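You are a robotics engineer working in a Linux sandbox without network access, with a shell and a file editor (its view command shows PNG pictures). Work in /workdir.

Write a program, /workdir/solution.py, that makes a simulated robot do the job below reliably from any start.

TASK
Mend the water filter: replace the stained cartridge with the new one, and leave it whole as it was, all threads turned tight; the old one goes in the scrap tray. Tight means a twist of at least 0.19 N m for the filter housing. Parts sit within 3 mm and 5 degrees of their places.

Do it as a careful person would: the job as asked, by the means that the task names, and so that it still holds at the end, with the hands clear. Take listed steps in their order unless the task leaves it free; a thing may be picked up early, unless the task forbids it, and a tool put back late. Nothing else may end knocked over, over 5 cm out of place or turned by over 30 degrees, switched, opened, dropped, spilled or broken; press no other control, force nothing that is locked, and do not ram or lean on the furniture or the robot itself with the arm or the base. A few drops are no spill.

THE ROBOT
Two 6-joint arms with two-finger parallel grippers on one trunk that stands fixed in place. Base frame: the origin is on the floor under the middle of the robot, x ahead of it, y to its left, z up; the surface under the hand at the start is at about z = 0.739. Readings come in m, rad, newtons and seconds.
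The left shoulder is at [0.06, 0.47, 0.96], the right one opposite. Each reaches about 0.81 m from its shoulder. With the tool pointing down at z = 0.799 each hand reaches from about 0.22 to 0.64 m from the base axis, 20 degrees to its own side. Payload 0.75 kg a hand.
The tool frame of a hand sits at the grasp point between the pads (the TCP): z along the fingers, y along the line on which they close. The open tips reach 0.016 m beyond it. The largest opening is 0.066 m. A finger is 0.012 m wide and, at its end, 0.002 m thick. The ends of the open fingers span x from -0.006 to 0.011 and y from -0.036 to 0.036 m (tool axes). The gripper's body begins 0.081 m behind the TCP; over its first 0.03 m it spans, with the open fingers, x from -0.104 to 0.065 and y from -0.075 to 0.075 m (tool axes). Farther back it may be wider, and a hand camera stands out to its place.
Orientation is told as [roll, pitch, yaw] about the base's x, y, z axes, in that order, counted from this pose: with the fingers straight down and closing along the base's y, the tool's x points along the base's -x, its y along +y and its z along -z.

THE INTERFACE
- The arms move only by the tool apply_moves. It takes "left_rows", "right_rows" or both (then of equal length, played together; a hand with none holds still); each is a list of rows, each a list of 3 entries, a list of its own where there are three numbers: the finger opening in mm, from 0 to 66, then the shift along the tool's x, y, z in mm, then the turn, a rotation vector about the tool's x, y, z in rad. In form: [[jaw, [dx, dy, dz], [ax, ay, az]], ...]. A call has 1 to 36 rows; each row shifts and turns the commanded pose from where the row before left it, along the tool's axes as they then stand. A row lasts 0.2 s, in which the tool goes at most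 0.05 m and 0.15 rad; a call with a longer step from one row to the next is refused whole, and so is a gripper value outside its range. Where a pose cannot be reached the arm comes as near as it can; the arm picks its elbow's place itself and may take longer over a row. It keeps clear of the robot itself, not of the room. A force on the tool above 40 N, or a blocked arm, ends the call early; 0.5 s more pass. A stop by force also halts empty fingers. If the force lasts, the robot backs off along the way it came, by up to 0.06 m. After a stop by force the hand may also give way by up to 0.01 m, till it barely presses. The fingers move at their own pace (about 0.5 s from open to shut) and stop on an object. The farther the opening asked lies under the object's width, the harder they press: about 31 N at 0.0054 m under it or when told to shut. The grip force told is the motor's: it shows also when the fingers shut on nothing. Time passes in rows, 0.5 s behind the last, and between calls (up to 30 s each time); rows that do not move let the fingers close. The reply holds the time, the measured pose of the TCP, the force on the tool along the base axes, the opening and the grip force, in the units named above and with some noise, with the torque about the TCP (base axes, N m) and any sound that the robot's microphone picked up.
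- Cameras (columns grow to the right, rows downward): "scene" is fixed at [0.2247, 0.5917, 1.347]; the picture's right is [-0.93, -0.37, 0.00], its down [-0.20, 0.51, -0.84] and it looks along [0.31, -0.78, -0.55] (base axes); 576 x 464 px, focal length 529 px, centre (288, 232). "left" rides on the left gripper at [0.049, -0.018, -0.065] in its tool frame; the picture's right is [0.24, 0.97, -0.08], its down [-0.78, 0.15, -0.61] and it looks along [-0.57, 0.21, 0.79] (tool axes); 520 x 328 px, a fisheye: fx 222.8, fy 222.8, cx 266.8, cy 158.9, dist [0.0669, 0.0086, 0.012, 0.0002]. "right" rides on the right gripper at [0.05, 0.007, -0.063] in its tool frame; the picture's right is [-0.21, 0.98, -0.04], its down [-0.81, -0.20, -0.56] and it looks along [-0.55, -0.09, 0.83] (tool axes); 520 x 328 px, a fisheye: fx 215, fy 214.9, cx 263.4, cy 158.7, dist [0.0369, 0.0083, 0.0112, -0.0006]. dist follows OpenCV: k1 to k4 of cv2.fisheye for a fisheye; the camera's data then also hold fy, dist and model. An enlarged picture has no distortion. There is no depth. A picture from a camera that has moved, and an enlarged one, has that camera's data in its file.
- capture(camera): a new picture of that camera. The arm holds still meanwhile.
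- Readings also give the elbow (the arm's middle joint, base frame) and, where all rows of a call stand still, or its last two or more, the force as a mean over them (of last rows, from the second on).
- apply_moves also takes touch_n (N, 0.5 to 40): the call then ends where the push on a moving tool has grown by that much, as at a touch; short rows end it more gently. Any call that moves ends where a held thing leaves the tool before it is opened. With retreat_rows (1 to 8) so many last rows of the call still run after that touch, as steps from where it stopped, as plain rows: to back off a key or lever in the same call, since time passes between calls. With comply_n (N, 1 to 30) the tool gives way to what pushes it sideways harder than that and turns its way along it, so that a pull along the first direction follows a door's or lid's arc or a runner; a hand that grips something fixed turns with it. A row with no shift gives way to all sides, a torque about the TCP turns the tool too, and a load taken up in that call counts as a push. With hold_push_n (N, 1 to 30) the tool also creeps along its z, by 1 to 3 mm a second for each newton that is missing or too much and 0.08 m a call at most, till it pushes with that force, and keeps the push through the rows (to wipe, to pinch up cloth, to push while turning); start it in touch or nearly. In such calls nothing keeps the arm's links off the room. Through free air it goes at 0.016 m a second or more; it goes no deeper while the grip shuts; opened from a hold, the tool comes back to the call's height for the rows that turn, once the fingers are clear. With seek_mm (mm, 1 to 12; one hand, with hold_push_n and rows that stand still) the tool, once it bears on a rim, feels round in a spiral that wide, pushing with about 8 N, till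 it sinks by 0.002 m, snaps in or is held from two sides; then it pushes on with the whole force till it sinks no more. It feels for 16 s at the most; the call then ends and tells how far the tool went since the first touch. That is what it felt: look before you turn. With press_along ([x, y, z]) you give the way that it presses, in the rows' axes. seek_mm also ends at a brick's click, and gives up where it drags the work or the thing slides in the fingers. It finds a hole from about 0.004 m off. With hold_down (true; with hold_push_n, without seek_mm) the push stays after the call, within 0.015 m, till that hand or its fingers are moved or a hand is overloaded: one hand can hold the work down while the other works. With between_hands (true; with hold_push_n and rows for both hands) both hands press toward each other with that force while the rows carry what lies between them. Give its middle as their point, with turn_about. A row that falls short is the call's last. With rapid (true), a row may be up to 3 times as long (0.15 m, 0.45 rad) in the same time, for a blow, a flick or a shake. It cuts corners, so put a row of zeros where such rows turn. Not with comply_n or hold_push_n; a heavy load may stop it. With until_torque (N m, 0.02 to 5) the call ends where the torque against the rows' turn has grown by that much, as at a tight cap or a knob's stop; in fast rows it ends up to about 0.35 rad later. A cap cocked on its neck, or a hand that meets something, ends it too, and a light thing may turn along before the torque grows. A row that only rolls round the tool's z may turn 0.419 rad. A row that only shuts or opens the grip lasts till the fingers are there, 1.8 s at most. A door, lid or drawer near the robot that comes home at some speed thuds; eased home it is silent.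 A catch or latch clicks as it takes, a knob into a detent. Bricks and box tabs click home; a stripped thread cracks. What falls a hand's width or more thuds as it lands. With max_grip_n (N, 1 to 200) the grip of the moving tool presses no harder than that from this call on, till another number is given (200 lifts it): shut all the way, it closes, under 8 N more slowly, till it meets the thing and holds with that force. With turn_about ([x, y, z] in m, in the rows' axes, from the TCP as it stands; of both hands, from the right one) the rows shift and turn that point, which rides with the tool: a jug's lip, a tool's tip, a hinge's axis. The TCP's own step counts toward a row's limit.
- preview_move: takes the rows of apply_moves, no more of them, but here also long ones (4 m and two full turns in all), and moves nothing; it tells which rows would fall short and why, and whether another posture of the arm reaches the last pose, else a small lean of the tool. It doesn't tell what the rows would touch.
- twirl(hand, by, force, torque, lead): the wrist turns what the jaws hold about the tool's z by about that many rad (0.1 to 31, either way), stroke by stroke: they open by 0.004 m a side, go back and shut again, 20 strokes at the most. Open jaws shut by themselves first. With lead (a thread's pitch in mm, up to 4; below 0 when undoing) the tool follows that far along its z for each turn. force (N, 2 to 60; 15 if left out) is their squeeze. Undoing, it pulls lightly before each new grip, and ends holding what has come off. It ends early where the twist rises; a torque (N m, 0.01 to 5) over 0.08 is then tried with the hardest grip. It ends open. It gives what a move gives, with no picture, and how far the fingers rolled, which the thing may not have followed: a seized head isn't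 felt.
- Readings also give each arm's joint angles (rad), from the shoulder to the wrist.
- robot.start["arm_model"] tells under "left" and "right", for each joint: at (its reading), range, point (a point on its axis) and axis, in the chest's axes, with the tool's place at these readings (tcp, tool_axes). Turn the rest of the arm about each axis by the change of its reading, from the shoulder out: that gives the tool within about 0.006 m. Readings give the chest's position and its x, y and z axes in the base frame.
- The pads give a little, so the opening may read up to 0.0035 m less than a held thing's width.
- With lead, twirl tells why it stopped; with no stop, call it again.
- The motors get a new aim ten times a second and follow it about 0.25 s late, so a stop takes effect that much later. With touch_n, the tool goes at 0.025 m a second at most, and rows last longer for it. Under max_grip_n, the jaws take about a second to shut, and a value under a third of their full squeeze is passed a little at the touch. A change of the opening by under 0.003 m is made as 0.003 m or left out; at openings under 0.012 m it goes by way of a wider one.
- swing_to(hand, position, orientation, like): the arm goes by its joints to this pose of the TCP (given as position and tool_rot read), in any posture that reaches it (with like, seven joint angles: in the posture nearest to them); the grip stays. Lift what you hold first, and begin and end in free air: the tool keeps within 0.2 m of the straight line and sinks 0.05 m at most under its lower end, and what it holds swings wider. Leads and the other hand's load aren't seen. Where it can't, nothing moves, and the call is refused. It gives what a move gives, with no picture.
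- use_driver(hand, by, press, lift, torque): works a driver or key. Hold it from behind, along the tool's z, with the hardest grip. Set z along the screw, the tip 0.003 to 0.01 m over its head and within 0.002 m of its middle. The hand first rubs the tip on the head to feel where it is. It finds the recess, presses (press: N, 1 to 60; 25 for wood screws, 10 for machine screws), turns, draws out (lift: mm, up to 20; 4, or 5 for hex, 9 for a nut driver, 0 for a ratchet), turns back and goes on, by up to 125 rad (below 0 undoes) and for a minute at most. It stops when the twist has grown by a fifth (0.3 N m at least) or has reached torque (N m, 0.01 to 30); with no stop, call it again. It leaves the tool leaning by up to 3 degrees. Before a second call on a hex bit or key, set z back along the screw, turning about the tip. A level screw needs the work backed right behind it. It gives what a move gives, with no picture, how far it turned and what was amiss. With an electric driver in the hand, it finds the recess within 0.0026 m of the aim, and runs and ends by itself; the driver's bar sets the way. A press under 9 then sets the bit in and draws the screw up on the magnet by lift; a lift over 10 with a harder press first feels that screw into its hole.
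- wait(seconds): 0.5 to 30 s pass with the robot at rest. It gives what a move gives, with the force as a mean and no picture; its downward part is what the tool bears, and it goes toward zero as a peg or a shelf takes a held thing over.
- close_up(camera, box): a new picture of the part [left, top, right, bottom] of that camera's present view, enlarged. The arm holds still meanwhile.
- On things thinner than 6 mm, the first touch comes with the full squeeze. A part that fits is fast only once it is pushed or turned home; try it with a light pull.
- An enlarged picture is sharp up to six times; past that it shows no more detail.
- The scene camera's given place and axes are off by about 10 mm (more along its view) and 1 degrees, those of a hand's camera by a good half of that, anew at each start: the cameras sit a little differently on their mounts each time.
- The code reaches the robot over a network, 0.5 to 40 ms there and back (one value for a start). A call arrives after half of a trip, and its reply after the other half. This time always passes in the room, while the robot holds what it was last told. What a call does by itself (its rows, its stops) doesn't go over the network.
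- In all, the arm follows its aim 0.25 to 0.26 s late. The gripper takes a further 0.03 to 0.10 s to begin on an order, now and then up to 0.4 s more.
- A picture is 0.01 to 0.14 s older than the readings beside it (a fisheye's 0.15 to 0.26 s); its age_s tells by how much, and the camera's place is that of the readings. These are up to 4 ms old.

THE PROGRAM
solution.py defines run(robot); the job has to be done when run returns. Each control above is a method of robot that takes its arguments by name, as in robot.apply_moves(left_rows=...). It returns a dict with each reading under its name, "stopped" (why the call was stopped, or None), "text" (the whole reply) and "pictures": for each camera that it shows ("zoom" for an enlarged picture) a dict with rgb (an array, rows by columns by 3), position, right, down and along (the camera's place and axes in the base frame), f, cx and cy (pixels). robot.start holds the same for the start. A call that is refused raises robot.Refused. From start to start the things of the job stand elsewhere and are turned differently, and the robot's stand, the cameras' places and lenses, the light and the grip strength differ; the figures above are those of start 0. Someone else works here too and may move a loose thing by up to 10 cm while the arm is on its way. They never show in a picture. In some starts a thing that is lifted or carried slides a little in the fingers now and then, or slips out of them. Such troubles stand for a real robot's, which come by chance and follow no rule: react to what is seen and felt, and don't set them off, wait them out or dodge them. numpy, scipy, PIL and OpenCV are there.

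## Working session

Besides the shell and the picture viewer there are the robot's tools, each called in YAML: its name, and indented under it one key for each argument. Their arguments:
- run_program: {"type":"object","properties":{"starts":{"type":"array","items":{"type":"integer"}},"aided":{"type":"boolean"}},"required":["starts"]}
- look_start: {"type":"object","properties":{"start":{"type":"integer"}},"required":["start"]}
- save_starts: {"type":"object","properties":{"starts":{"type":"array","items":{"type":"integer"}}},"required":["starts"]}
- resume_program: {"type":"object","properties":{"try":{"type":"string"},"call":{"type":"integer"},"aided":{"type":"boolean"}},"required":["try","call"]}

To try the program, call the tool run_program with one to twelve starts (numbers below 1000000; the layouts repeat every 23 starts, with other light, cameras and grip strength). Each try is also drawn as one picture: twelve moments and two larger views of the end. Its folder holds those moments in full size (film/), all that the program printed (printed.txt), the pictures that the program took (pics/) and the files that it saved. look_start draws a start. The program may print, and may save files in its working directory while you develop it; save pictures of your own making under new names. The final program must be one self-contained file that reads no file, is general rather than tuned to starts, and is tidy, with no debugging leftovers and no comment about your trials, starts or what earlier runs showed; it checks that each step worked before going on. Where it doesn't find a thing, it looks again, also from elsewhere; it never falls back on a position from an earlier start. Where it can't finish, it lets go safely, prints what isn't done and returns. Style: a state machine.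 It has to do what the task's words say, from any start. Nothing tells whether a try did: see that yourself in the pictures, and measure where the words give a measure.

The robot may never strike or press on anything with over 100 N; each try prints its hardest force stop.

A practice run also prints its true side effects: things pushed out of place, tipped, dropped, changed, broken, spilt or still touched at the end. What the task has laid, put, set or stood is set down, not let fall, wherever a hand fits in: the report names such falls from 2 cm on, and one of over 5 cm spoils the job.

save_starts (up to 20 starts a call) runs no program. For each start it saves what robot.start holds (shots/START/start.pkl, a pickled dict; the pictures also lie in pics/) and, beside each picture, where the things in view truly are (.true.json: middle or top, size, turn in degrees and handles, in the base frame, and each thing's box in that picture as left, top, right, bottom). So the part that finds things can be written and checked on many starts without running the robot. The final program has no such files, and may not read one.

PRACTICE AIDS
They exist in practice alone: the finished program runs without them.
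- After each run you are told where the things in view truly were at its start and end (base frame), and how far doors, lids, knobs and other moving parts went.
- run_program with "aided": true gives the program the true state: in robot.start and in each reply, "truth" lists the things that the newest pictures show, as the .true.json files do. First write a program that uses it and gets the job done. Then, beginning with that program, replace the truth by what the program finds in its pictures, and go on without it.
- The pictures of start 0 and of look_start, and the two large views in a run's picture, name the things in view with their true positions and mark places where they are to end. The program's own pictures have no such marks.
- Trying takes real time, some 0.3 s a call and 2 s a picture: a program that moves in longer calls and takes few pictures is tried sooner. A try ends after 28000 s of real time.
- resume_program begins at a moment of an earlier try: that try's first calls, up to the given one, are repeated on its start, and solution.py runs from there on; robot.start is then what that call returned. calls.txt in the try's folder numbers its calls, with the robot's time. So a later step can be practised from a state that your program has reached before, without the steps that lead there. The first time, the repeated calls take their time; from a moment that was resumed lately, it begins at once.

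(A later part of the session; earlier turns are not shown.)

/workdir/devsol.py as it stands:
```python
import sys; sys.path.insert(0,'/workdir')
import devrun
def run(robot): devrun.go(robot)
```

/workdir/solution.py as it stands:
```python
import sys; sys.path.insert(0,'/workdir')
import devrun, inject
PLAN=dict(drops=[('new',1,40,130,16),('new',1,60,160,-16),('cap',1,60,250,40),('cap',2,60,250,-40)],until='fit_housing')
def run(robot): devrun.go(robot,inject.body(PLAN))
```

```bash
cd /workdir && sed -n 1010,1480p final.py
```

```text
            level = self.floor + step * self.size + height
            for top in view.discs(part.top[-1].colour, part.radius * self.size, level, TABLE_AREA):
                foot = eye + (top - eye) * (level - eye[2]) / (top[2] - eye[2]) - UP * height
                on_deck = beside_block(carry(inv(self.scaled(self.base)), foot)) < 0
                if on_deck == (step > 0) and all(norm(foot[:2] - frame[:2, 3]) > 38 for frame in taken):
                    if not self.in_backdrop(foot) and self.see_top(view, part, pose(foot), 5.0, expected=False):
                        part.pose = pose(foot) if norm(top - eye) > 200 else part.pose
                        return True
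        return False

    def fit_skirt(self, view, middle, axis, tilt):
        """Fits the loose cap's outline by its hue or by its darkness, whichever shows it better."""
        frame = self.scaled(pose(middle, swing(UP, axis))) @ pose(-UP * SKIRT_TOP / 2)
        shapes = [[Piece(colour, SKIRT)] for colour in ("drab", "grey")]
        fits = [view.refine(shape, view.slide(shape, frame, 20.0), tilt=tilt) for shape in shapes]
        for fit in fits:
            fit.shares *= -10 < carry(fit.pose, UP * SKIRT_TOP / 2)[2] - self.floor < DECK + 45
        return max(fits, key=lambda fit: fit.shares[0])

    def skirt_fits(self, view, middle):
        """The fits, at any slant, of the cap's outline near a point."""
        axes = [rot(heading(yaw * DEG) * tilt * DEG) @ UP for tilt in (33, 66) for yaw in range(0, 360, 45)]
        fits = [self.fit_skirt(view, middle, axis, 10 * DEG) for axis in [UP] + axes]
        return [fit for fit in fits if fit.good(0.55, 12) and looks_grey(view, fit.pose)]

    def find_cap(self, views, middle):
        """The pose of the cap that explains its outlines from several sides, or None."""
        guesses = [(carry(fit.pose, UP * SKIRT_TOP / 2), unit(fit.pose[:3, 2]))
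                   for view in views for fit in self.skirt_fits(view, middle)]
        trials = [[self.fit_skirt(view, *guess, 0.1 * DEG) for view in views] for guess in guesses]
        fits = max(trials, key=lambda fits: sum(fit.shares[0] for fit in fits if fit.good(0.3, 12)), default=[])
        seen = [(view, fit.pose) for view, fit in zip(views, fits) if fit.good(0.5, 12)]
        if len(seen) < 2 or np.ptp([frame[:3, 3] for _, frame in seen], axis=0).max() > 25:
            return None
        turned, faces = pose(UP * SKIRT_TOP, FINGERS_DOWN), []
        for view, frame in seen:
            facing = unit(frame[:3, 3] - view.camera[:3, 3]) @ frame[:3, 2]
            faces.append((abs(facing), view, frame if facing > 0 else frame @ turned))
        _, view, face = max(faces, key=first)
        return rigid(face if looks_hollow(view, face) else face @ turned)

    def cap_candidates(self, view):
        """The middles of the grey discs that may be the cap, the nearest to its last place first."""
        eye, found = view.camera[:3, 3], []
        for disc in view.discs("grey", self.cap.radius * self.size, self.floor + 15, TABLE_AREA, most=8):
            middle = eye + (disc - eye) * (self.floor + 15 - eye[2]) / (disc[2] - eye[2])
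            if looks_grey(view, pose(middle) @ sized(0.6)) and not self.in_backdrop(middle):
                fit = best_of(self.skirt_fits(view, middle))
                found += [carry(fit.pose, UP * SKIRT_TOP / 2)] if fit else []
        return sorted(found, key=lambda middle: norm(middle[:2] - self.cap.pose[:2, 3]))

    def see_fallen_cap(self, view):
        """Finds the tipped or upturned cap where it was. Tells whether it is there."""
        cap = self.cap
        fit = self.fit_skirt(view, self.along(cap, 0.5), cap.pose[:3, 2], 0.3 * DEG)
        if fit.good(0.45):
            cap.pose = rigid(fit.pose)
        return fit.good(0.45)

    def looks_like(self, view, part, frame):
        """Whether what lies at `frame` is this cartridge by its stain, or the housing the right way round."""
        if part is self.housing:
            foot, top = housing_bands(view, frame)
            return top > foot
        axis = carry(frame, np.outer(np.linspace(0.25, 0.75, 9) * part.height, UP))
        return (np.median(view.sample(view.tint("red"), view.pixels(axis))) > 0.06) == (part is self.old)

    def see_side(self, view, part, frames):
        """Finds the part on its side, near one of these poses. Tells whether it is there."""
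        fits = [view.refine(part.top + part.foot, frame, reaches=reaches, tilt=10 * DEG)
                for frame in frames for reaches in (FAR, (24, 16) + FAR)]
        level = self.floor + part.radius * self.size
        fit = best_of([fit for fit in fits if fit.counts.min() >= 8 and abs(fit.pose[2, 2]) < 0.6
                       and -20 < carry(fit.pose, UP * part.height / 2)[2] - level < 60
                       and self.looks_like(view, part, fit.pose)], 0.7)
        if fit:
            part.pose = rigid(fit.pose)
        return fit is not None

    def see_lying(self, view, part):
        """Finds the part on its side, where it was or anywhere else in the picture."""
        if part.pose is None:
            return False
        if part is self.cap:
            return self.see_fallen_cap(view)
        before, lay = self.scaled(part.pose), abs(part.pose[2, 2]) < 0.6
        if lay and self.see_side(view, part, [before, view.slide(part.top + part.foot, before, 25.0)]):
            return True
        radius, length, band = self.size * np.array([part.radius, part.height, part.band])
        guesses = [self.scaled(guess) for height in (0, DECK)
                   for guess in lying_guesses(view, radius, length, band, self.floor + height + radius, ROLLING_AREA)]
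        if not self.see_side(view, part, guesses):
            return False
        way = before[:3, 2] if lay else (self.along(part, 0.5) - before[:3, 3]) * (1, 1, 0)
        if part is not self.housing and way @ part.pose[:3, 2] < 0:
            part.pose = self.end_for_end(part)
        return True

    def end_for_end(self, part):
        return part.pose @ pose(UP * part.height * self.size, FINGERS_DOWN)

    def see_tray(self, view):
        """Finds the tray again, where it was or shoved aside."""
        fit = (best_of([view.refine(self.tray_shape, view.slide(self.tray_shape, self.tray, 30.0))], count=20)
               or find_moved(view, self.tray_shape, self.tray))
        if fit:
            eye, rim = view.camera[:3, 3], carry(fit.pose, UP * TRAY_RIM)
            rim = eye + (rim - eye) * (self.floor + TRAY_RIM - eye[2]) / (rim[2] - eye[2])
            self.tray = pose(rim - UP * TRAY_RIM, rot(UP * bearing(fit.pose[:3, 0])))
        return fit is not None

    def viewpoints(self, arm, point):
        """Yields wide pictures from more and more places over and around a point."""
        self.make_way(arm)
        for dx, dy in SEARCH_STEPS:
            y = np.clip(point[1] + dy, *((-420, 60) if arm is self.right else (0, 380)))
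            self.travel(arm, arm.facing(np.array([np.clip(point[0] + dx, 280, 620), y, self.floor]), 310.0))
            yield self.look(arm, WIDE_BOX)

    def search_filter(self):
        for view in self.viewpoints(self.right, self.base[:3, 3]):
            frame = self.scaled(self.base)
            fit = find_moved(view, self.filter_shape(), frame) or find_moved(view, BLOCK, frame)
            if fit:
                self.base = rigid(fit.pose)
                return
        raise Trouble("the filter is not found")

    def search_tray(self):
        turns = itertools.cycle((0.0, 0.6, -0.6, 1.2))
        for view in self.viewpoints(self.left, self.base[:3, 3] + (80, 280, 0)):
            found = find_tray(view, self.floor, TABLE_AREA)
            if found:
                self.travel(self.left, self.left.facing(found[0][:3, 3], 310.0, aside=next(turns)))
                found = find_tray(self.look(self.left, WIDE_BOX), self.floor, around(found[0], 190))
            if found and found[3]:
                self.tray, self.tray_shape = found[0], tray_shape(*found[1:3])
                return
        raise Trouble("the tray is not found")

    def search_cap(self):
        """Looks at each grey disc from several sides, to learn whether it is the cap and how it lies."""
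        arm, cap, tried = self.right, self.cap, []
        for view in self.viewpoints(arm, cap.pose[:3, 3]):
            for middle in self.cap_candidates(view):
                if sum(norm(middle - other) < 40 for other in tried) > 1:
                    continue
                tried.append(middle)
                views = []
                for lean, aside in SIDE_VIEWS:
                    goal = arm.facing(middle, 250.0, lean, aside)
                    if arm.posture(goal, arm.joints()):
                        self.travel(arm, goal)
                        views.append(self.look(arm, arm.box_on(middle, 110)))
                frame = self.find_cap(views, middle)
                if frame is not None:
                    cap.pose = frame if frame[2, 2] < 0.98 else pose(frame[:3, 3])
                    return FALLEN if frame[2, 2] < 0.98 else STANDING
        return GIVEN_UP

    def confirm(self, arm, view, part, see):
        """Whether the part is seen at the same place from another side, as its drawing on the leaflet is not."""
        middle = self.along(part, 0.5)
        for lean, aside in SIDE_VIEWS:
            goal = arm.facing(middle, 270.0, lean, aside)
            apart = angle_between(view.camera[:3, 3] - middle, carry(goal, arm.mount[:3, 3]) - middle)
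            if apart > 0.3 and arm.is_easy(goal, arm.joints()):
                self.travel(arm, goal)
                found = see(self.look(arm, arm.box_on(middle, part.height)), part)
                return found and norm((self.along(part, 0.5) - middle)[:2]) < 30
        return False

    def search_part(self, part):
        """Looks for a part on the filter, fallen over and upright on the table. Tells where it is."""
        right, last = self.right, (self.base if part.pose is None else part.pose)[:3, 3]
        mates = [self.old, self.new] if part in (self.old, self.new) else [part]
        if norm(last[:2] - self.base[:2, 3]) < 60 and all(mate.place != ON_FILTER for mate in mates):
            self.search_filter()
            self.travel(right, right.leaning(right.upright(self.level(part.seat + part.height + 65)[:3, 3])))
            if self.see_fitted(self.look(right), part):
                return ON_FILTER
        if part is self.cap:
            return self.search_cap()
        arms = [right, self.left] if part is self.old else [right]
        for arm in sorted(arms, key=lambda arm: norm(arm.shoulder - last)):
            for view in self.viewpoints(arm, last):
                for see, place in ((self.see_lying, FALLEN), (self.see_standing, STANDING)):
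                    if see(view, part) and self.confirm(arm, view, part, see):
                        return IN_TRAY if part is self.old and self.lies_in_tray(part) else place
        return GIVEN_UP

    def map_table(self, with_backdrop=False):
        """Looks over the table beside the filter: what stands there and where it is bare."""
        self.make_way(self.right)
        self.travel(self.right, self.right.facing(self.base[:3, 3] + (-20, -140, 0), 320.0))
        view = self.look(self.right, WIDE_BOX)
        base = raised(self.base, self.floor - self.base[2, 3])
        self.ground, self.room = free_table(view, base, self.size, TABLE_AREA)
        if with_backdrop:
            self.note_backdrop()
        for part in self.parts:
            if part.place in (STANDING, LOST) and self.see_standing(view, part):
                part.place = STANDING

    def note_backdrop(self):
        """Takes what is not bare table to rise steeply behind the filter, and fences off the bench on the right."""
        behind = (self.room < -35) & (self.ground[:, 0] > self.base[0, 3] + 70)
        slope = self.ground[behind][::3] + np.outer(np.minimum(-1.4 * self.room[behind][::3], 250), UP)
        bare = self.ground[self.room > 0, :2]
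        posts = np.mgrid[280:720:25, -700:self.base[1, 3] - 220:20].T.reshape(-1, 2)
        posts = posts[within(bare, posts + (0, 75), 0) & ~within(bare, posts, 30)]
        self.backdrop = np.pad(np.r_[slope, np.c_[posts, np.full(len(posts), self.floor + 200)]], ((0, 0), (0, 1)))

# ---------------------------------------------------------------- handling


# A grip on a fallen part: at what share of its height; the hand's yaw (None: along the part), its
# tilt towards the part's foot and its lean sideways; how far aside of the part it comes down; and
# how far the part's axis lies beyond the grasp point.
Grip = namedtuple("Grip", "share yaw tilt lean aside depth")
TIPPABLE = np.cos(28 * DEG)


def crowding(gaps):
    return np.maximum(15 - gaps, 0).sum()


def best_reached(arm, options):
    """Of options (score, pose, ...), the best whose pose the arm reaches; or None."""
    return next((option for option in sorted(options, key=first, reverse=True) if arm.reaches(option[1])), None)


class Handling(Lookout):
    """Taking, setting down and fitting the parts."""

    def grip_pose(self, part, roll):
        """Where the right hand holds an upright part from above."""
        hand = self.right.upright(carry(self.scaled(part.pose), UP * part.grip), roll)
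        axes = swing(UP, part.pose[:3, 2]) @ hand[:3, :3]
        return self.right.leaning(pose(hand[:3, 3] - axes[:, 0], axes))

    def cross_pose(self, part, frame, grip, back=0.0, out=1.8):
        """Where a hand is, `back` from its grip on a part that lies at `frame` and `out` times as far aside."""
        axis = frame[:3, 2] if grip.yaw is None else heading(grip.yaw)
        side = rot(axis * grip.lean) @ unit(np.cross(UP, axis))
        place = carry(self.scaled(frame), UP * part.height * grip.share)
        square = pose(place, np.c_[-axis, side, np.cross(side, axis)])
        return square @ pose((0, out * grip.aside, -back), rot([0, grip.tilt, 0])) @ pose((-2, 0, -grip.depth))

    def holding_pose(self, part, frame, roll=0.0):
        """Where the right hand is when the part that it holds stands at `frame`."""
        hand = self.right.upright(frame[:3, 3], roll)
        held = hand @ part.in_hand
        return pose(frame[:3, 3], swing(held[:3, 2], frame[:3, 2])) @ pose(-held[:3, 3]) @ hand

    def sight(self, arm, part):
        """Finds the part under the hand; if it is not there, it counts as lost."""
        see = {ON_FILTER: self.see_fitted, STANDING: self.see_standing, FALLEN: self.see_lying}[part.place]
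        if not see(self.look(arm, LONG_BOX if part.place == FALLEN else NEAR_BOX), part):
            part.place = LOST
            raise Trouble(f"the {part.name} is not seen where it was")

    def hover(self, part, roll=0.0):
        """Looks at an upright part from close above."""
        arm = self.right
        self.make_way(arm)
        if part.place == ON_FILTER:
            high = 0 if part.pose is None else np.clip(self.offset(part)[2] - 8, 0, 15)
            part.pose = self.level(part.seat + 4 + high)
        self.travel(arm, arm.leaning(arm.upright(self.along(part, 1) + UP * 45, arm.joints()[5].clip(-2.9, 2.9))))
        if abs(arm.joints()[5] - roll) > 0.2:
            arm.roll(roll - arm.joints()[5])
        self.sight(arm, part)

    def centre(self, arm, part, aim):
        """Brings the hand by eye to the pose that `aim` gives for the part. Tells how much deeper it ends."""
        for slack in np.arange(10) * 0.2 + (0.7 if part is self.housing else 2.0 if part.place == FALLEN else 1.0):
            miss = inv(aim()) @ arm.pose()
            if norm(miss[:3, 3] * (0.7, 1, 0.2)) < slack and norm(miss[:2, 2]) < slack * DEG:
                return miss[2, 3]
            if norm(aim()[:2, 3] - arm.pose()[:2, 3]) < 25:
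                arm.settle(aim())
            elif part.place == FALLEN:
                raise Trouble(f"the {part.name} lies elsewhere than it seemed")
            else:
                self.travel(arm, arm.leaning(raised(aim(), 20)))
            self.sight(arm, part)
        raise Trouble(f"the hand could not be centred over the {part.name}")

    def grasp(self, part, roll=0.0):
        """Centres the right hand over an upright part, comes down and shuts on it."""
        arm, clear = self.right, TIP + (part.height - part.grip) * self.size + 8
        self.hover(part, roll)
        deep = self.centre(arm, part, lambda: self.grip_pose(part, roll) @ pose(-UP * clear))
        arm.move(pose(self.grip_pose(part, roll)[:3, 2] * (clear - deep)) @ arm.pose(), pace=4.0)
        self.shut(arm, part)

    def side_grips(self, arm, part):
        """Yields (cost, the part's pose, grip) for a part on its side; a cartridge may be taken end for end.

        The right hand tilts, where there is room, so that it can stand the part up. A hand
        that comes down aside first rolls the part off what it lies against.
        """
        slim, aside = part is not self.housing, OPEN / 2 + 3 - part.radius * self.size
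        frames = [part.pose, self.end_for_end(part)] if slim else [part.pose]
        tilts = np.array([0, 20, -20] if arm is self.left else [30, 20, 10, -5, -25]) * DEG
        leans, ways = np.array([0, 7, -7, 14, -14, 22, -22]) * DEG, (0, 1, -1) if slim else [0]
        for frame, share, tilt, lean, way in itertools.product(frames, (0.4, 0.53, 0.66, 0.79), tilts, leans, ways):
            cost = 20 * abs(tilt - tilts[0]) + 30 * abs(lean) + 8 * abs(way) + 30 * abs(share - 0.53)
            stands = tilt > 0 and share * part.height + 60 * tilt > 62
            cost += 55 * (part is self.new and frame is not part.pose) + 25 * (arm is self.right and not stands)
            yield cost, frame, Grip(share, None, tilt, lean, way * aside, 6)

    def cap_grips(self):
        """Yields the same for the cap; an upturned one can be tipped over only from a slanting grip."""
        axis = self.cap.pose[:3, 2]
        for yaw, tilt in itertools.product(np.arange(0, 360, 10) * DEG, np.array([0, 20, -20, 38, -38]) * DEG):
            grip = Grip(0.6, yaw, tilt, 0, 0, 13 if axis[2] > 0.9 else 8)
            held = axis @ self.cross_pose(self.cap, self.cap.pose, grip)[:3, :3]
            yield 15 * abs(tilt) + 150 * abs(held[1]) + 35 * (held[2] > TIPPABLE), self.cap.pose, grip

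    def choose_grip(self, arm, part):
        """The best way to grip a fallen part: (score, the hand's pose, the part's pose, grip); or None."""
        balls, options = self.clutter(but=part), []
        for cost, frame, grip in self.cap_grips() if part is self.cap else self.side_grips(arm, part):
            goal = self.cross_pose(part, frame, grip)
            gaps = self.gaps(goal, balls)
            if gaps.min() > -12:
                options.append((-crowding(gaps) - cost - arm.strain(goal), goal, frame, grip))
        return best_reached(arm, options)

    def pick_up_fallen(self, arm, part, grip):
        """Centres a hand over a fallen part, shuts on it and lifts it."""
        clear = min(part.radius, part.height / 2) * self.size + 22
        self.make_way(arm)
        self.travel(arm, arm.leaning(raised(self.cross_pose(part, part.pose, grip, clear, 1), 50)))
        self.sight(arm, part)
        self.centre(arm, part, lambda: self.cross_pose(part, part.pose, grip, clear, 1))
        path = ((21, 1), (21, 2.4), (21, 1.8), (0, 1.8))
        arm.move(*[self.cross_pose(part, part.pose, grip, back, out) for back, out in path], pace=4.0)
        part.pose = pose(arm.pose()[:3, 1] * 1.8 * grip.aside) @ part.pose
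        self.shut(arm, part)
        part.place = IN_HAND
        arm.move(arm.leaning(raised(arm.pose(), 50)), pace=6.0)

    def shut(self, arm, part):
        arm.set_jaw(0, max_grip_n=part.squeeze)
        self.holds[arm], part.in_hand = part, inv(arm.pose()) @ part.pose
        self.check_grip(arm)

    def release(self, arm, place, opening):
        part, self.holds[arm] = self.holds[arm], None
        part.pose, part.place = arm.pose() @ part.in_hand, place
        arm.set_jaw(opening)

    def let_go(self, arm, place):
        """Opens the hand and draws it back off the part."""
        self.release(arm, place, OPEN)
        arm.draw_back()

    def draw_up(self, part, rise):
        """Draws the held part up along the filter's axis."""
        arm, hand, pivot = self.right, self.right.pose(), self.level(part.entry)[:3, 3]
        arm.move(*[arm.leaning(pose(self.base[:3, 2] * height) @ hand, pivot)
                   for height in np.linspace(0, rise, int(rise / 10) + 2)[1:]], pace=5.0)

    def lift_off(self, part):
        """Draws the held part off the filter, keeping it on the axis by eye."""
        part.place, part.pose = IN_HAND, self.right.pose() @ part.in_hand
        start = part.seat + self.offset(part)[2] / self.size + 20
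        self.draw_up(part, 20.0)
        for height in np.arange(part.entry + 27, start + 5, -20.0)[::-1]:
            self.watch_filter()
            self.right.move(self.over_filter(part, height), pace=4.0)

    def clear_roll(self, part):
        """The wrist's roll at which the hand best keeps clear of what is beside a standing part."""
        balls = self.obstacles(but=part)
        return min(np.arange(-6, 7) * 0.45,
                   key=lambda roll: crowding(self.gaps(self.grip_pose(part, roll), balls)) + 3 * abs(roll))

    def pick_up(self, part):
        """Takes an upright part clear of what it is on, and sees how it sits in the hand."""
        arm = self.right
        if self.holds[arm] is not part:
            self.grasp(part, self.clear_roll(part) if part.place == STANDING else 0.0)
        part.pose = arm.pose() @ part.in_hand
        *aside, height = self.offset(part)
        if norm(aside) < 20 and height < (part.entry - part.seat) * self.size + 8:
            self.lift_off(part)
        elif part.place != IN_HAND:
            part.place = IN_HAND
            arm.move(arm.leaning(raised(arm.pose(), 25)), pace=6.0)
        self.look(arm)

    def touch_down(self, arm, goal):
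        """Lowers what the hand holds, from just over the goal, until it is borne; then eases the push."""
        arm.move(raised(goal, 14), pace=6.0)
        lag = arm.press([raised(goal, height) for height in np.arange(11, -28, -2.5)])
        if lag is None:
            raise Trouble(f"the {self.holds[arm].name} met nothing to stand on")
        arm.move(raised(arm.pose(), max(lag - 4, 1.5)), pace=3.0)

    def roomy_pose(self, part, hand_at, then=pose(-UP * 50)):
        """Of the poses `hand_at(spot, turn)` over the free spots, the one with most room, also for the step `then`."""
        (spots, scores), balls, options = self.free_spots(part), self.clutter(), []
        for k, turn in itertools.product(np.argsort(scores)[::-1][:120:3], np.arange(-165, 180, 15) * DEG):
            goal = hand_at(spots[k], turn)
            gaps = np.minimum(self.gaps(goal, balls), self.gaps(goal @ then, balls))
            if gaps.min() > -10:
                options.append((scores[k] - crowding(gaps - 15) - self.right.strain(goal), goal))
        best = best_reached(self.right, options)
        return best[1] if best else None

    def bring_down(self, goal):
        """Takes what the right hand holds to a roomy pose, and down onto the table."""
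        if goal is None:
            raise Trouble(f"there is no room to put the {self.holds[self.right].name} down")
        self.travel(self.right, raised(goal, 35))
        self.touch_down(self.right, goal)

    def set_down(self, part):
        """Stands a part that is held from above on a free spot."""
        arm, (spots, scores) = self.right, self.free_spots(part)
        frame = pose(spots[scores.argmax()])
        self.travel(arm, raised(self.holding_pose(part, frame), 35))
        self.look(arm)
        self.touch_down(arm, self.holding_pose(part, frame))
        self.let_go(arm, STANDING)

    def stand_up(self, part):
        """Stands a part that is held across on a free spot. Tells whether the grip allows that."""
        goal = self.roomy_pose(part, lambda spot, roll: self.holding_pose(part, pose(spot), roll))
        if goal is not None:
            self.bring_down(goal)
            self.let_go(self.right, STANDING)
        return goal is not None

    def lay_clear(self, part):
        """Lays a fallen part as it lay, but on a free spot with room for a better grip."""
        def lying(spot, yaw):
            axis = pointing(yaw) @ part.in_hand[:3, 2]
            hand = pose(axes=swing(axis, -UP if part is self.cap else axis * (1, 1, 0)) @ pointing(yaw))
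            body = carry(self.scaled(hand @ part.in_hand), part.body)
            return pose(spot - np.r_[body[:, :2].mean(0), body[:, 2].min()]) @ hand

        self.bring_down(self.roomy_pose(part, lying, then=pose(axes=rot([0, 40 * DEG, 0]))))
        self.let_go(self.right, LOST)

    def tip_cap_over(self):
        """Sets the cap on its edge and draws it over onto its foot, swivelling in a light grip."""
        arm, cap = self.right, self.cap
        slant = np.arccos(cap.in_hand[2, 2])
        lean = min(38 * DEG, np.pi - slant)

        def on_edge(spot, yaw):
            hand = pose(axes=pointing(yaw, -lean * np.sign(cap.in_hand[0, 2])))
            rim = carry(self.scaled(hand @ cap.in_hand), cap.body)
            return pose(spot - rim[rim[:, 2].argmin()] + cap.radius * unit(hand[:3, 2] * (1, 1, 0))) @ hand

        goal = self.roomy_pose(cap, on_edge)
        self.bring_down(goal)
        hand, ahead = arm.pose(), unit(goal[:3, 2] * (1, 1, 0))
        arc = [cap.radius * self.size * (np.cos(angle) * ahead + np.sin(angle) * UP)
               for angle in np.arange(slant + lean - 5 * DEG, 150 * DEG, 8 * DEG)]
        arm.move(*[raised(pose(point - arc[0]) @ hand, -3) for point in arc[1:]], pace=2.0, max_grip_n=4)
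        self.let_go(arm, LOST)

    def laying_pose(self, frame):
        """Where the left hand has the stained cartridge lying about along the frame's x, clear of the tap."""
        arm, hand, old, balls, options = self.left, self.left.pose(), self.old, self.obstacles(), []
```

```bash
cd /workdir && sed -n 1480,1930p final.py
```

```text
        arm, hand, old, balls, options = self.left, self.left.pose(), self.old, self.obstacles(), []
        skews, leans = np.array([0, 24, -24]) * DEG, np.arange(-48, 49, 4) * DEG
        for way, skew, shift, lean in itertools.product((1, -1), skews, (0, -12, 12), leans):
            along = way * frame[:3, :3] @ heading(skew)
            axes = pointing(bearing(-along * old.in_hand[0, 2]))
            axes = rot(along * lean) @ swing(axes @ old.in_hand[:3, 2], along) @ axes
            middle = carry(frame, (0, shift * (skew == 0), old.radius * self.size))
            goal = pose(middle - axes @ carry(self.scaled(old.in_hand), UP * old.height / 2), axes)
            cost = 30 * abs(lean) + 8 * abs(skew) + 0.2 * abs(shift) + 2 * angle_between(axes[:, 0], hand[:3, 0])
            options.append((min(self.gaps(goal, balls).min(), 30) - cost, goal))
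        best = best_reached(arm, options)
        if not best:
            raise Trouble("the tray is out of reach")
        return best[1]

    def lay_down(self, frame):
        """Lays the stained cartridge from the left hand onto the frame's middle."""
        arm, goal = self.left, self.laying_pose(frame)
        self.travel(arm, arm.eased(raised(goal, 200)))
        arm.move(raised(goal, 70), pace=15.0)
        arm.move(raised(goal, 45), pace=6.0)
        self.touch_down(arm, goal)
        self.release(arm, LOST, arm.opening() + 12)
        arm.move(raised(goal, 50), pace=6.0)
        arm.move(arm.eased(raised(goal, 150)))
        arm.set_jaw(OPEN)

    def over_filter(self, part, height):
        """The hand's pose that has the held part's foot at this height on the filter's axis."""
        return self.right.leaning(self.holding_pose(part, self.level(height)),
                                  self.level(max(height, part.entry))[:3, 3])

    def watch_filter(self):
        """Sees the held part and the filter in one picture."""
        view = self.look(self.right)
        return self.see_filter(view) or self.see_filter(view, BLOCK)

    def line_up(self, part, height, settle=True):
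        """Brings the held part's foot onto the filter's axis by eye."""
        for slack in 0.8 + 0.2 * np.arange(8):
            if not self.watch_filter():
                raise Trouble("the filter is not seen under the hand")
            goal = self.over_filter(part, height)
            miss = inv(goal @ part.in_hand) @ part.pose
            if norm(miss[:3, 3] * (1, 1, 0.25)) < slack and norm(miss[:2, 2]) < 1.5 * DEG:
                return
            if settle:
                self.right.settle(goal)
            else:
                self.right.move(goal, pace=1.0)

    def lower(self, part, heights, force=5.0):
        """Lowers the held part along the filter's axis. Tells at what height its foot ends."""
        self.right.press([self.over_filter(part, height) for height in heights], force)
        self.watch_filter()
        return part.seat + self.offset(part)[2] / self.size

    def insert(self, part, depth):
        """Sets the held part onto the filter until its foot is down at `depth`."""
        arm = self.right
        self.travel(arm, self.over_filter(part, part.entry + 35))
        if not self.watch_filter():
            self.search_filter()
            self.travel(arm, self.over_filter(part, part.entry + 35))
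        for _ in range(4):
            self.line_up(part, part.entry + 5)
            height = self.lower(part, np.arange(part.entry - 2, depth - 16, -3.0))
            if depth + 2.5 < height < part.entry - 4:
                height = self.lower(part, np.arange(height - 2, depth - 10, -2.0), 10.0)
            if height < depth + 2.5:
                return
            self.lift_off(part)
        raise Trouble(f"the {part.name} does not go onto the filter")


# ----------------------------------------------------------------- the job

ROLL_START, ROLL_END, ROLL_LIMIT = 2.65, 2.85, 3.0
THREAD_PITCH = 3.0
TIGHT_TWIST, AIMED_TWIST = 0.19, 0.36
SURVEY_POSES = [pose((330, -170, 1080), pointing(0, 0.3)), pose((340, -200, 1070), pointing(0.7, 0.15)),
                pose((380, -60, 1070), pointing(0.5, 0.3)), pose((380, -300, 1070), pointing(0.2, 0.1))]
CLOSE_VIEWS = [((-40, -30, 110), 0.4, 0.2), ((-50, 0, 65), -0.2, 0.2), ((0, -40, 65), 0.9, 0.1), ((0, 0, 50), 0.5, 0.0)]
LEFT_VIEWS = [(330, 0.6, 0.0), (340, 0.6, -0.6), (300, 0.45, 0.5), (380, 0.7, -0.3), (280, 0.5, 0.0)]
TRAY_VIEWS = [(-10, -125, 250), (-10, 110, 250), (-10, -170, 280), (-10, 160, 280), (-10, 0, 300)]
MOST_TROUBLES = 18


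class Job(Handling):
    """The state machine. Each state is a method that returns the next state."""

    def __init__(self, robot):
        super().__init__(robot)
        self.surveyed = self.closing = self.tight = False
        self.strokes_out, self.troubles = 3, 0
        self.seated, self.failed = set(), []

    def run(self):
        state = self.decide
        while state:
            try:
                state = state()
            except (Trouble, ValueError, cv2.error) as trouble:
                print(f"{state.__name__}: {trouble}")
                self.troubles += 1
                self.failed.append((state, str(trouble)))
                state = self.recover if self.troubles < MOST_TROUBLES + 6 else self.report

    def decide(self):
        """Chooses the next step from where the parts are."""
        old, new, cap, housing = self.parts
        places, held = [part.place for part in self.parts], self.holds[self.right]
        if self.troubles >= MOST_TROUBLES or GIVEN_UP in places[1:]:
            return self.withdraw
        if not self.surveyed:
            return self.survey
        if self.tray is None:
            return self.survey_tray
        if self.holds[self.left]:
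            return self.scrap_old
        if held and held.held_across():
            return self.park
        if LOST in places:
            return self.search
        if FALLEN in places:
            return self.take_fallen
        if housing.place == ON_FILTER and not self.closing:
            return self.unscrew if self.strokes_out else self.take_housing
        if held is housing and cap not in self.seated or held is cap and new not in self.seated:
            return self.park
        if cap.place == ON_FILTER and new not in self.seated:
            return self.take_cap
        if old.place not in (IN_TRAY, GIVEN_UP):
            return self.hand_over
        if housing.place == ON_FILTER:
            return self.withdraw if self.tight else self.screw_on
        return self.fit_new if new not in self.seated else self.fit_cap if cap not in self.seated else self.fit_housing

    def sighting(self, arm, goal, box, area):
        """Looks for the closed filter from `goal`: a list of one sighting for `calibrate`, or of none."""
        arm.move(goal)
        view = arm.look(box)
        fit = find_filter(view, self.filter_shape(), self.size, self.floor, area)
        return [(arm.joints(), rigid(inv(fit.pose) @ view.camera))] if fit else []

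    def survey(self):
        """Finds the filter and, from several sides of it, its size and the right arm's errors."""
        arm = self.right
        self.left.move(REST["left"])
        arm.find_camera(SURVEY_POSES)
        for goal in SURVEY_POSES:
            sightings = self.sighting(arm, goal, WIDE_BOX, TABLE_AREA)
            if sightings:
                break
        else:
            raise Trouble("the filter is not found")
        self.base, self.size, arm.slack = calibrate(arm, sightings, self.size, 0.01)
        for shift, yaw, lean in CLOSE_VIEWS:
            top = np.r_[self.base[:2, 3], self.floor + (DECK + self.housing.height) * self.size]
            goal = arm.leaning(pose(top + shift, pointing(yaw, lean)))
            sightings += self.sighting(arm, goal, NEAR_BOX, around(self.base, 140))
            if len(sightings) > 2:
                self.base, self.size, arm.slack = calibrate(arm, sightings, self.size, 0.1)
                self.floor = self.base[2, 3]
        if len(sightings) < 4:
            raise Trouble("the filter is not seen from enough sides")
        self.map_table(with_backdrop=True)
        self.surveyed = True
        return self.decide

    def survey_tray(self):
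        """Measures the left arm's errors against the filter, then finds the tray."""
        arm, sightings = self.left, []
        self.make_way(arm)
        goals = [arm.facing(self.level(60)[:3, 3], *view) for view in LEFT_VIEWS]
        arm.find_camera([REST["left"]] + goals)
        for goal in goals:
            if len(sightings) < 3:
                sightings += self.sighting(arm, goal, WIDE_BOX, around(self.base, 160))
        if len(sightings) < 2:
            raise Trouble("the left camera does not see the filter")
        base, _, arm.slack = calibrate(arm, sightings, self.size, 0.003)
        arm.stand = self.base @ inv(base) @ arm.stand
        self.search_tray()
        self.rest(arm)
        return self.decide

    def unscrew(self):
        """Turns the housing back by one stroke of the wrist; where it catches, it is eased the other way."""
        arm = self.right
        self.grasp(self.housing, ROLL_START)
        for limit in (0.45, 0.55, 0.7, 0.9, 1.2):
            angle = -ROLL_END - arm.joints()[5]
            if not arm.roll(angle, pace=0.12, sink=THREAD_PITCH * angle / (2 * np.pi), until_torque=limit):
                break
            arm.roll(min(0.4, ROLL_LIMIT - arm.joints()[5]), pace=0.1, sink=-1.0, until_torque=1.0)
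        self.let_go(arm, ON_FILTER)
        self.strokes_out -= 1
        return self.decide

    def take_housing(self):
        """Tries with a light pull whether the housing is off its thread, and lifts it off."""
        arm, housing = self.right, self.housing
        self.map_table()
        self.grasp(housing)
        self.watch_filter()
        hand, before = arm.pose(), self.offset(housing)[2]
        route = arm.route([arm.leaning(raised(hand, 30), self.level(housing.entry)[:3, 3])], 3.5)
        for step in range(1, len(route)):
            arm.follow(route[step - 1:step + 1])
            if arm.pose()[2, 3] > hand[2, 3] + 5:
                break
        self.watch_filter()
        if self.offset(housing)[2] < min(before + 2.5, 10.0):
            arm.follow(route[step::-1])
            self.strokes_out = 1
            raise Trouble("the housing is still on its thread")
        self.lift_off(housing)
        return self.park

    def take_cap(self):
        self.map_table()
        self.pick_up(self.cap)
        return self.park

    def park(self):
        """Puts down what the right hand holds, and sees that it stands."""
        part = self.holds[self.right]
        if not part.held_across():
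            self.pick_up(part)
            self.set_down(part)
        elif part is self.cap and part.in_hand[2, 2] < TIPPABLE:
            self.tip_cap_over()
        elif part.in_hand[2, 2] > 0 or not self.stand_up(part):
            self.lay_clear(part)
        if part.place == STANDING:
            self.hover(part)
        return self.decide

    def hand_over(self):
        """Takes the stained cartridge and passes it to the left hand, which grips it across."""
        right, left, old = self.right, self.left, self.old
        self.pick_up(old)
        yaw, lean = 80 * DEG, 60 * DEG
        place = np.array([390, 40, self.floor + TAP_TOP * self.size + 95])
        right.move(right.eased(raised(right.pose(), place[2] + 25 - right.pose()[2, 3])),
                   pose(place, pointing(yaw, lean)))
        self.look(right)
        for back in (70, 45, 0):
            axes = pointing(yaw, lean - np.pi / 2)
            axes = swing(axes[:, 0], old.pose[:3, 2]) @ axes
            left.move(pose(carry(self.scaled(old.pose), UP * 46), axes) @ pose(-UP * (back + 5)),
                      pace=25.0 if back == 70 else 5.0)
            if back:
                view = left.look()
                fit = view.refine(STAINED_PLEATS, view.slide(STAINED_PLEATS, self.scaled(old.pose), 35.0))
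                if not fit.good(0.5):
                    raise Trouble("the left hand does not see the stained cartridge")
                old.pose = rigid(fit.pose)
        in_right = old.in_hand
        try:
            self.shut(left, old)
        except Trouble:
            self.holds[left], old.in_hand = None, in_right
            raise
        self.let_go(right, IN_HAND)
        return self.scrap_old

    def scrap_old(self):
        """Looks past the stained cartridge for the tray, lays it in, and sees that it lies there."""
        arm, old = self.left, self.old
        self.make_way(arm)
        axes = pointing(bearing(-self.laying_pose(self.tray)[:3, 0]))
        goals = [arm.leaning(pose(self.tray[:3, 3] - axes @ view, axes), self.tray[:3, 3]) for view in TRAY_VIEWS]
        for goal in sorted(goals[:2], key=arm.stretch) + goals[2:]:
            if arm.posture(goal, arm.joints()):
                self.travel(arm, goal)
                if self.see_tray(self.look(arm, WIDE_BOX)):
                    break
        else:
            self.search_tray()
        self.lay_down(raised(self.tray, TRAY_FLOOR))
        view = self.look(arm, LONG_BOX)
        if self.see_tray(view) and self.see_lying(view, old):
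            old.place = IN_TRAY if self.lies_in_tray(old) else FALLEN
        return self.decide

    def fit_new(self):
        return self.fit(self.new)

    def fit_cap(self):
        return self.fit(self.cap)

    def fit(self, part):
        """Sets the part onto the filter, unless it is there, and sees that it is down on its seat."""
        for _ in range(3):
            if part.place == ON_FILTER:
                self.hover(part)
                if self.offset(part)[2] < 2.5:
                    self.seated.add(part)
                    return self.decide
            self.pick_up(part)
            self.insert(part, part.seat)
            self.let_go(self.right, ON_FILTER)
        raise Trouble(f"the {part.name} is not down on its seat")

    def fit_housing(self):
        """Lowers the housing over the cartridge onto the neck, and starts its thread."""
        arm, housing = self.right, self.housing
        self.pick_up(housing)
        self.closing = True
        self.insert(housing, self.cap.seat)
        self.lower(housing, np.linspace(110, NECK_TOP + 5, 8))
        for _ in range(4):
            self.line_up(housing, NECK_TOP + 5, settle=False)
            if self.lower(housing, np.arange(NECK_TOP - 1, DECK - 10, -2.5), 4.0) < NECK_TOP - 3.5:
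                break
            self.draw_up(housing, 10.0)
        else:
            raise Trouble("the housing does not go onto the neck")
        housing.place = ON_FILTER
        self.turn_in()
        return self.screw_on

    def turn_in(self):
        """One stroke along the thread. Tells whether the twist rose."""
        arm = self.right
        angle = ROLL_END - arm.joints()[5]
        rose = arm.roll(angle, pace=0.15, sink=THREAD_PITCH * angle / (2 * np.pi), until_torque=0.12)
        self.let_go(arm, ON_FILTER)
        return rose

    def screw_on(self):
        for _ in range(5):
            self.grasp(self.housing, -ROLL_END)
            if self.turn_in():
                return self.tighten
        self.closing = False
        raise Trouble("the housing's thread does not take")

    def tighten(self):
        """Presses the filter onto the table and turns the housing until the twist is well over tight."""
        arm, housing = self.right, self.housing
        self.grasp(housing)
        hand, twists = arm.pose(), []
        arm.press([raised(hand, -depth) for depth in np.arange(1.5, 14, 1.5)], 7.0)
        while len(twists) < 3 or (np.mean(twists[-3:]) < AIMED_TWIST and len(twists) < 70):
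            arm.roll(0.025)
            twists.append(arm.read("torque")[2])
        twist = np.convolve(twists, np.ones(3) / 3, "valid").max()
        self.let_go(arm, ON_FILTER)
        self.sight(arm, housing)
        if twist < TIGHT_TWIST + 0.1:
            raise Trouble(f"the housing took only {twist:.2f} N m")
        if self.offset(housing)[2] > 2.5:
            self.closing, self.strokes_out = False, 3
            raise Trouble(f"the housing binds {self.offset(housing)[2]:.1f} mm over its seat")
        print(f"The housing is tightened with {twist:.2f} N m.")
        self.tight = True
        if self.old.place == GIVEN_UP:
            self.old.place = LOST
        return self.decide

    def search(self):
        part = next(part for part in self.parts if part.place == LOST)
        self.seated.discard(part)
        part.place = self.search_part(part)
        return self.decide

    def take_fallen(self):
        """Picks up a fallen part; what stands too near it is moved first."""
        part = next(part for part in self.parts if part.place == FALLEN)
        self.troubles += 1
        arms = [self.left, self.right] if part is self.old else [self.right]
        grips = [(arm, self.choose_grip(arm, part)) for arm in arms]
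        grips = [(grip[0] + 25 * (arm is self.left), arm, *grip[2:]) for arm, grip in grips if grip]
        if grips:
            _, arm, part.pose, grip = max(grips, key=first)
            self.pick_up_fallen(arm, part, grip)
            return self.decide
        for other in self.parts:
            if other.place == STANDING and norm((other.pose[:3, 3] - self.along(part, 0.5))[:2]) < 110:
                self.map_table()
                self.pick_up(other)
                return self.park
        part.place = GIVEN_UP
        return self.decide

    def recover(self):
        """After a trouble: notes what has left the hands, and draws empty hands back.

        A part with which the same trouble has come twice is put down, to be gripped anew.
        """
        self.link.call("wait", seconds=1.0)
        for arm, part in self.holds.items():
            if part and not self.gripping(arm):
                self.holds[arm], part.place, part.pose = None, LOST, arm.pose() @ part.in_hand
            elif part and part.place != IN_HAND:
                self.holds[arm] = None
        if self.housing.place != IN_HAND:
            self.seated.discard(self.cap)
        for arm, part in self.holds.items():
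            if not part:
                arm.set_jaw(OPEN)
                if arm.pose()[2, 3] < self.floor + 250 or arm is self.left and self.holds[self.right] is self.old:
                    arm.draw_back(8.0)
        if self.surveyed and not self.holds[self.left]:
            self.rest(self.left)
        if self.failed[-2:-1] == self.failed[-1:] and self.holds[self.right] and not self.holds[self.left]:
            return self.unload if self.failed[-1][0] == self.park else self.park
        return self.decide

    def unload(self):
        """Lowers what the hands hold right where it is, until it is borne, and lets go."""
        for arm, part in self.holds.items():
            if part:
                hand = arm.pose()
                arm.press([raised(hand, -depth) for depth in np.arange(3, hand[2, 3] - self.floor, 3.0)])
                self.let_go(arm, LOST)
        return self.decide

    def withdraw(self):
        """Sets down whatever the hands still hold, and takes them clear."""
        if any(self.holds.values()) and self.troubles >= MOST_TROUBLES + 2:
            return self.unload
        if self.holds[self.right]:
            return self.park
        if self.holds[self.left]:
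            self.make_way(self.left)
            self.lay_down(pose((self.base[0, 3], self.base[1, 3] + 250, self.floor)))
        for arm in self.holds if self.surveyed else []:
            self.rest(arm)
        return self.report

    def report(self):
        if self.tight and self.old.place == IN_TRAY:
            print("The filter is mended and the stained cartridge is in the scrap tray.")
            return None
        if not self.tight:
            print("Not done: the filter is not closed tight over the new cartridge.")
        if self.old.place != IN_TRAY:
            print("Not done: the stained cartridge is not in the scrap tray.")
        for part in self.parts:
            print(f"The {part.name} is {part.place}.")
        return None


def run(robot):
    Job(robot).run()
```

```bash
cd /workdir && cp -r src src_v38 && cat devrun.py && cat summ.py && cat ed.py && grep -n '#D$' src/*.py | cut -c1-170 | head -50
```

```text
import sys; sys.path.insert(0,'/workdir')
import numpy as np, cv2, os, traceback, pickle
import core
from core import *
np.set_printoptions(precision=2,suppress=True,linewidth=170)
class Rec:
    def __init__(s,robot,out):
        s.r=robot; s.log=[('start',{},robot.start)]; s.start=robot.start; s.Refused=robot.Refused; s.T={}; s.shown={}; s.n=-1; s.out=out
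    def __getattr__(s,n):
        def f(**k):
            o=getattr(s.r,n)(**k); s.log.append((n,k,o))
            if o['pictures']: s.n+=1
            for t in o.get('truth',[]): s.T[t['name']]=t
            ex=[l for l in o['text'].split('\n') if l and not l.startswith(('left_','right_','chest','t:','stops so far')) and 'joints allow' not in l]
            if ex and not o['pictures']: s.out('  !! call',len(s.log)-1,o.get('t'),ex)
            return o
        return f
def go(robot,body=None):
    f=open('dbg.txt','w')
    def out(*a,**k): print(*a,**k,file=f,flush=True)
    fits=[]
    rb=Rec(robot,out); os.makedirs('ov',exist_ok=True)
    def fit(view,tag,shape,ft):
        if ft is not None: fits.append((rb.n,tag,[(p.colour,p.corners,p.crisp) for p in shape],ft.pose,view.camera,list(view.covers)))
        if not hasattr(view,'im'): view.im=(255*(view.rgb/255.)**.65).astype(np.uint8); view.k=0; view.n=rb.n
        if ft is not None:
            for pts,n in view.outline(shape,ft.pose):
                for a in view.pixels(carry(ft.pose,pts)): cv2.circle(view.im,tuple(np.round(a).astype(int)),1,(255,255,0),-1)
            tag+=f' {ft.shares} {ft.counts}'
        view.k+=1; cv2.putText(view.im,f'{view.n} {tag}',(4,18*view.k),0,.55,(255,255,0),1,cv2.LINE_AA)
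        cv2.imwrite(f'ov/{view.n:03d}.jpg',view.im[...,::-1]); out('    pic',view.n,tag,'' if ft is not None else 'NONE')
    def truth(*names):
        for n,t in rb.T.items():
            if n in('filter housing','water filter','centring cap','new cartridge','stained cartridge','scrap tray'):
                l=(t['centre'],t['yaw'],t['tilt'],t['foot_top_z'])
                if n in names or (not names and rb.shown.get(n)!=l): out('   true',n,*l); rb.shown[n]=l
    core.dbg,core.dbg_fit,core.dbg_truth=out,fit,truth
    core.dbg_img=lambda im: cv2.imwrite(f'ov/{rb.n:03d}_m.jpg',im.astype(np.uint8))
    try: (body or core.run)(rb)
    except Exception as e: out(traceback.format_exc()); truth(); print('FAILED',repr(e))
    finally: pickle.dump(rb.log,open('log.pkl','wb')); pickle.dump(fits,open('fits.pkl','wb'))
import sys,glob,re
for d in sorted(glob.glob(f'/workdir/runs/{sys.argv[1]}_*'),key=lambda d:int(d.split('start')[1])):
    L=open(d+'/dbg.txt').read().split('\n');st='';n=int(d.split('start')[1]);print('#',n,'layout',n%23)
    for i,l in enumerate(L):
        if l.startswith('=='): st=l.split()[1]
        if '!!' in l or re.match(r'\S*(Error|Trouble)',l) or (len(sys.argv)>2 and re.search(sys.argv[2],l)): print('  ',st,':',l.strip()[:230].replace('; the commanded pose is now the measured one',''))
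    print('   last',st)
def edit(p,*pairs):
    p='/workdir/src/'+p+'.py'; s=open(p).read()
    for a,b in pairs:
        assert s.count(a)==1,(p,a,s.count(a))
        s=s.replace(a,b)
    open(p,'w').write(s)
def swap(p,a,b,new):
    p='/workdir/src/'+p+'.py'; s=open(p).read(); i=s.index(a); j=s.index(b,i); open(p,'w').write(s[:i]+new+s[j:])
src/b_shapes.py:81:CAP_SKIRT = CAP_TOP[1:] #D
src/c_vision.py:293:    dbg_img(np.clip(128 + (inside - outside) * 5, 0, 255)[::-1, ::-1]) #D
src/d_arm.py:220:            dbg(f'{self.pose()[2,3]-goal[2,3]:.1f}/{self.read("force")[2]}', end=' ') #D
src/d_arm.py:274:            dbg('camera', self.side, max(found, key=first)[0], self.mount[:3, 3]) #D
src/e_calib.py:31:    dbg('calibration worst', abs(solved.fun).max()) #D
src/f_cell.py:65:        dbg('ends in tray', ends.ravel(), corners_of(self.tray_shape).max(0)) #D
src/f_cell.py:174:            dbg('held first', fit.shares, fit.counts) #D
src/f_cell.py:180:        dbg_fit(view, 'held ' + part.name, part.top + part.foot, fit) #D
src/f_cell.py:183:        dbg('   slid', (inv(self.right.pose()) @ rigid(fit.pose))[:3, 3] - part.in_hand[:3, 3]) if norm((inv(self.right.pose()) @ rigid(fit.pose))[:3, 3
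src/f_cell.py:192:        dbg_fit(view, 'filter', shape, fit) #D
src/f_cell.py:207:        dbg_fit(view, 'top ' + part.name + str(found), part.top, fit) #D
src/f_cell.py:258:        for view, fit in zip(views, fits): dbg_fit(view, 'cap ' + str(fit.pose[:3, 3]) + str(fit.pose[:3, 2]), CAP_SKIRT, fit) #D
src/f_cell.py:276:                dbg_fit(view, 'cap candidate', CAP_SKIRT, fit) #D
src/f_cell.py:284:        dbg_fit(view, 'fallen cap' + str(fit.pose[:3, 3]) + str(fit.pose[:3, 2]), CAP_SKIRT, fit) #D
src/f_cell.py:305:        dbg_fit(view, 'lying ' + part.name, part.top + part.foot, fit) #D
src/f_cell.py:336:        dbg_fit(view, 'tray', self.tray_shape, fit) #D
src/f_cell.py:340:            dbg('tray shift', rim - UP * TRAY_RIM - self.tray[:3, 3]) #D
src/f_cell.py:356:            dbg_fit(view, 'search filter', BLOCK, fit) #D
src/f_cell.py:371:                dbg('tray', self.tray[:3, 3], bearing(self.tray[:3, 0]) / DEG, found[1:]) #D
src/f_cell.py:421:                dbg_fit(view, 'search', None, None) #D
src/g_hands.py:67:            dbg('  grasp miss', miss[:3, 3], rotvec(miss[:3, :3]) / DEG) #D
src/g_hands.py:163:            dbg('  lift', self.offset(part)) #D
src/g_hands.py:203:        dbg('stand', best and (best[0], best[1][:3, 3], self.right.posture(best[1], self.right.joints()))) #D
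src/g_hands.py:217:        dbg('spot', part.name, frame[:3, 3]) #D
src/g_hands.py:259:        dbg('tipped', slant / DEG, arm.pose()[:3, 3] - hand[:3, 3], arm.read('force'), arm.opening()); dbg_fit(arm.look(), 'tipped', None, None) #D
src/g_hands.py:277:        dbg('lay', best[0], best[1][:3, 2]) #D
src/g_hands.py:309:            dbg('  line up', miss[:3, 3], rotvec(miss[:3, :3]) / DEG, 'in hand', part.in_hand[:3, 3]) #D
src/g_hands.py:321:        dbg('lowered', self.offset(part), round(angle_between(part.pose[:3, 2], self.base[:3, 2]) / DEG, 1)) #D
src/h_job.py:27:            dbg('\n==', state.__name__, self.link.readings['t']) if state != self.decide else 0 #D
src/h_job.py:32:                dbg('Trouble', trouble if isinstance(trouble, Trouble) else __import__('traceback').format_exc()) #D
src/h_job.py:36:            dbg_truth() #D
src/h_job.py:73:        dbg_fit(view, 'survey', self.filter_shape(), fit) #D
src/h_job.py:97:        dbg('base', self.base[:3, 3], self.size, arm.slack / DEG) #D
src/h_job.py:115:        dbg('left slack', arm.slack / DEG, base[:3, 3], bearing(arm.stand[:3, 0]) / DEG) #D
src/h_job.py:124:        dbg('stroke', self.offset(self.housing), self.right.opening()) #D
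src/h_job.py:129:            dbg('caught', arm.joints()[5], arm.read('torque')) #D
src/h_job.py:148:        dbg('tug', before, self.offset(housing)[2], arm.pose()[2, 3] - hand[2, 3], step) #D
src/h_job.py:192:                dbg_fit(view, 'handover', STAINED_PLEATS, fit) #D
src/h_job.py:235:                dbg('seated', self.offset(part)) #D
src/h_job.py:267:        dbg('screw', rose, arm.joints()[5], arm.read('force'), arm.read('torque')) #D
src/h_job.py:274:            dbg('stroke', self.offset(self.housing), self.right.opening()) #D
src/h_job.py:290:        dbg('twists', np.array(twists), arm.read('force')) #D
src/h_job.py:293:        dbg('seated', self.offset(housing), twist) #D
src/h_job.py:309:        dbg('found', part.name, part.place, part.pose is not None and (self.along(part, 0.5), part.pose[:3, 2])) #D
src/h_job.py:318:        dbg('grips', [(arm.side, grip and (round(grip[0], 1), grip[2] is part.pose, grip[3])) for arm, grip in grips]) #D
src/h_job.py:341:                dbg('dropped', part.name, 'foot', part.pose[:3, 3] - self.base[:3, 3]) #D
```

```bash
cd /workdir && cp devsol.py solution.py && for f in src/*.py; do echo "$f: $(head -c 60 $f | head -3 | cat -A | cut -c1-30 | tr '\n' ' ') ... $(tail -3 $f | cat -A | cut -c1-20 | tr '\n' ' ')"; done
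```

```text
src/a_geom.py: import itertools$ import operator$ from collections import nam  ...     return pose(a[:3 $ $ 
src/b_shapes.py: # ----------------------------  ... CAP_SKIRT = CAP_TOP[ $ $ 
src/c_vision.py: # ----------------------------  ...     yaw = (angle + 9     return pose((x,  $ 
src/d_arm.py: # ----------------------------  ...             raise Tr $ $ 
src/e_calib.py: # ----------------------------  ...     del sightings[no     return calibrate $ 
src/f_cell.py: $ # ----------------------------  ...         posts = np.m         posts = post         self.backdro 
src/g_hands.py: $ # ----------------------------  ...             self.lif         raise Troubl $ 
src/h_job.py: $ # ----------------------------  ... $ def run(robot):$     Job(robot).run() 
```

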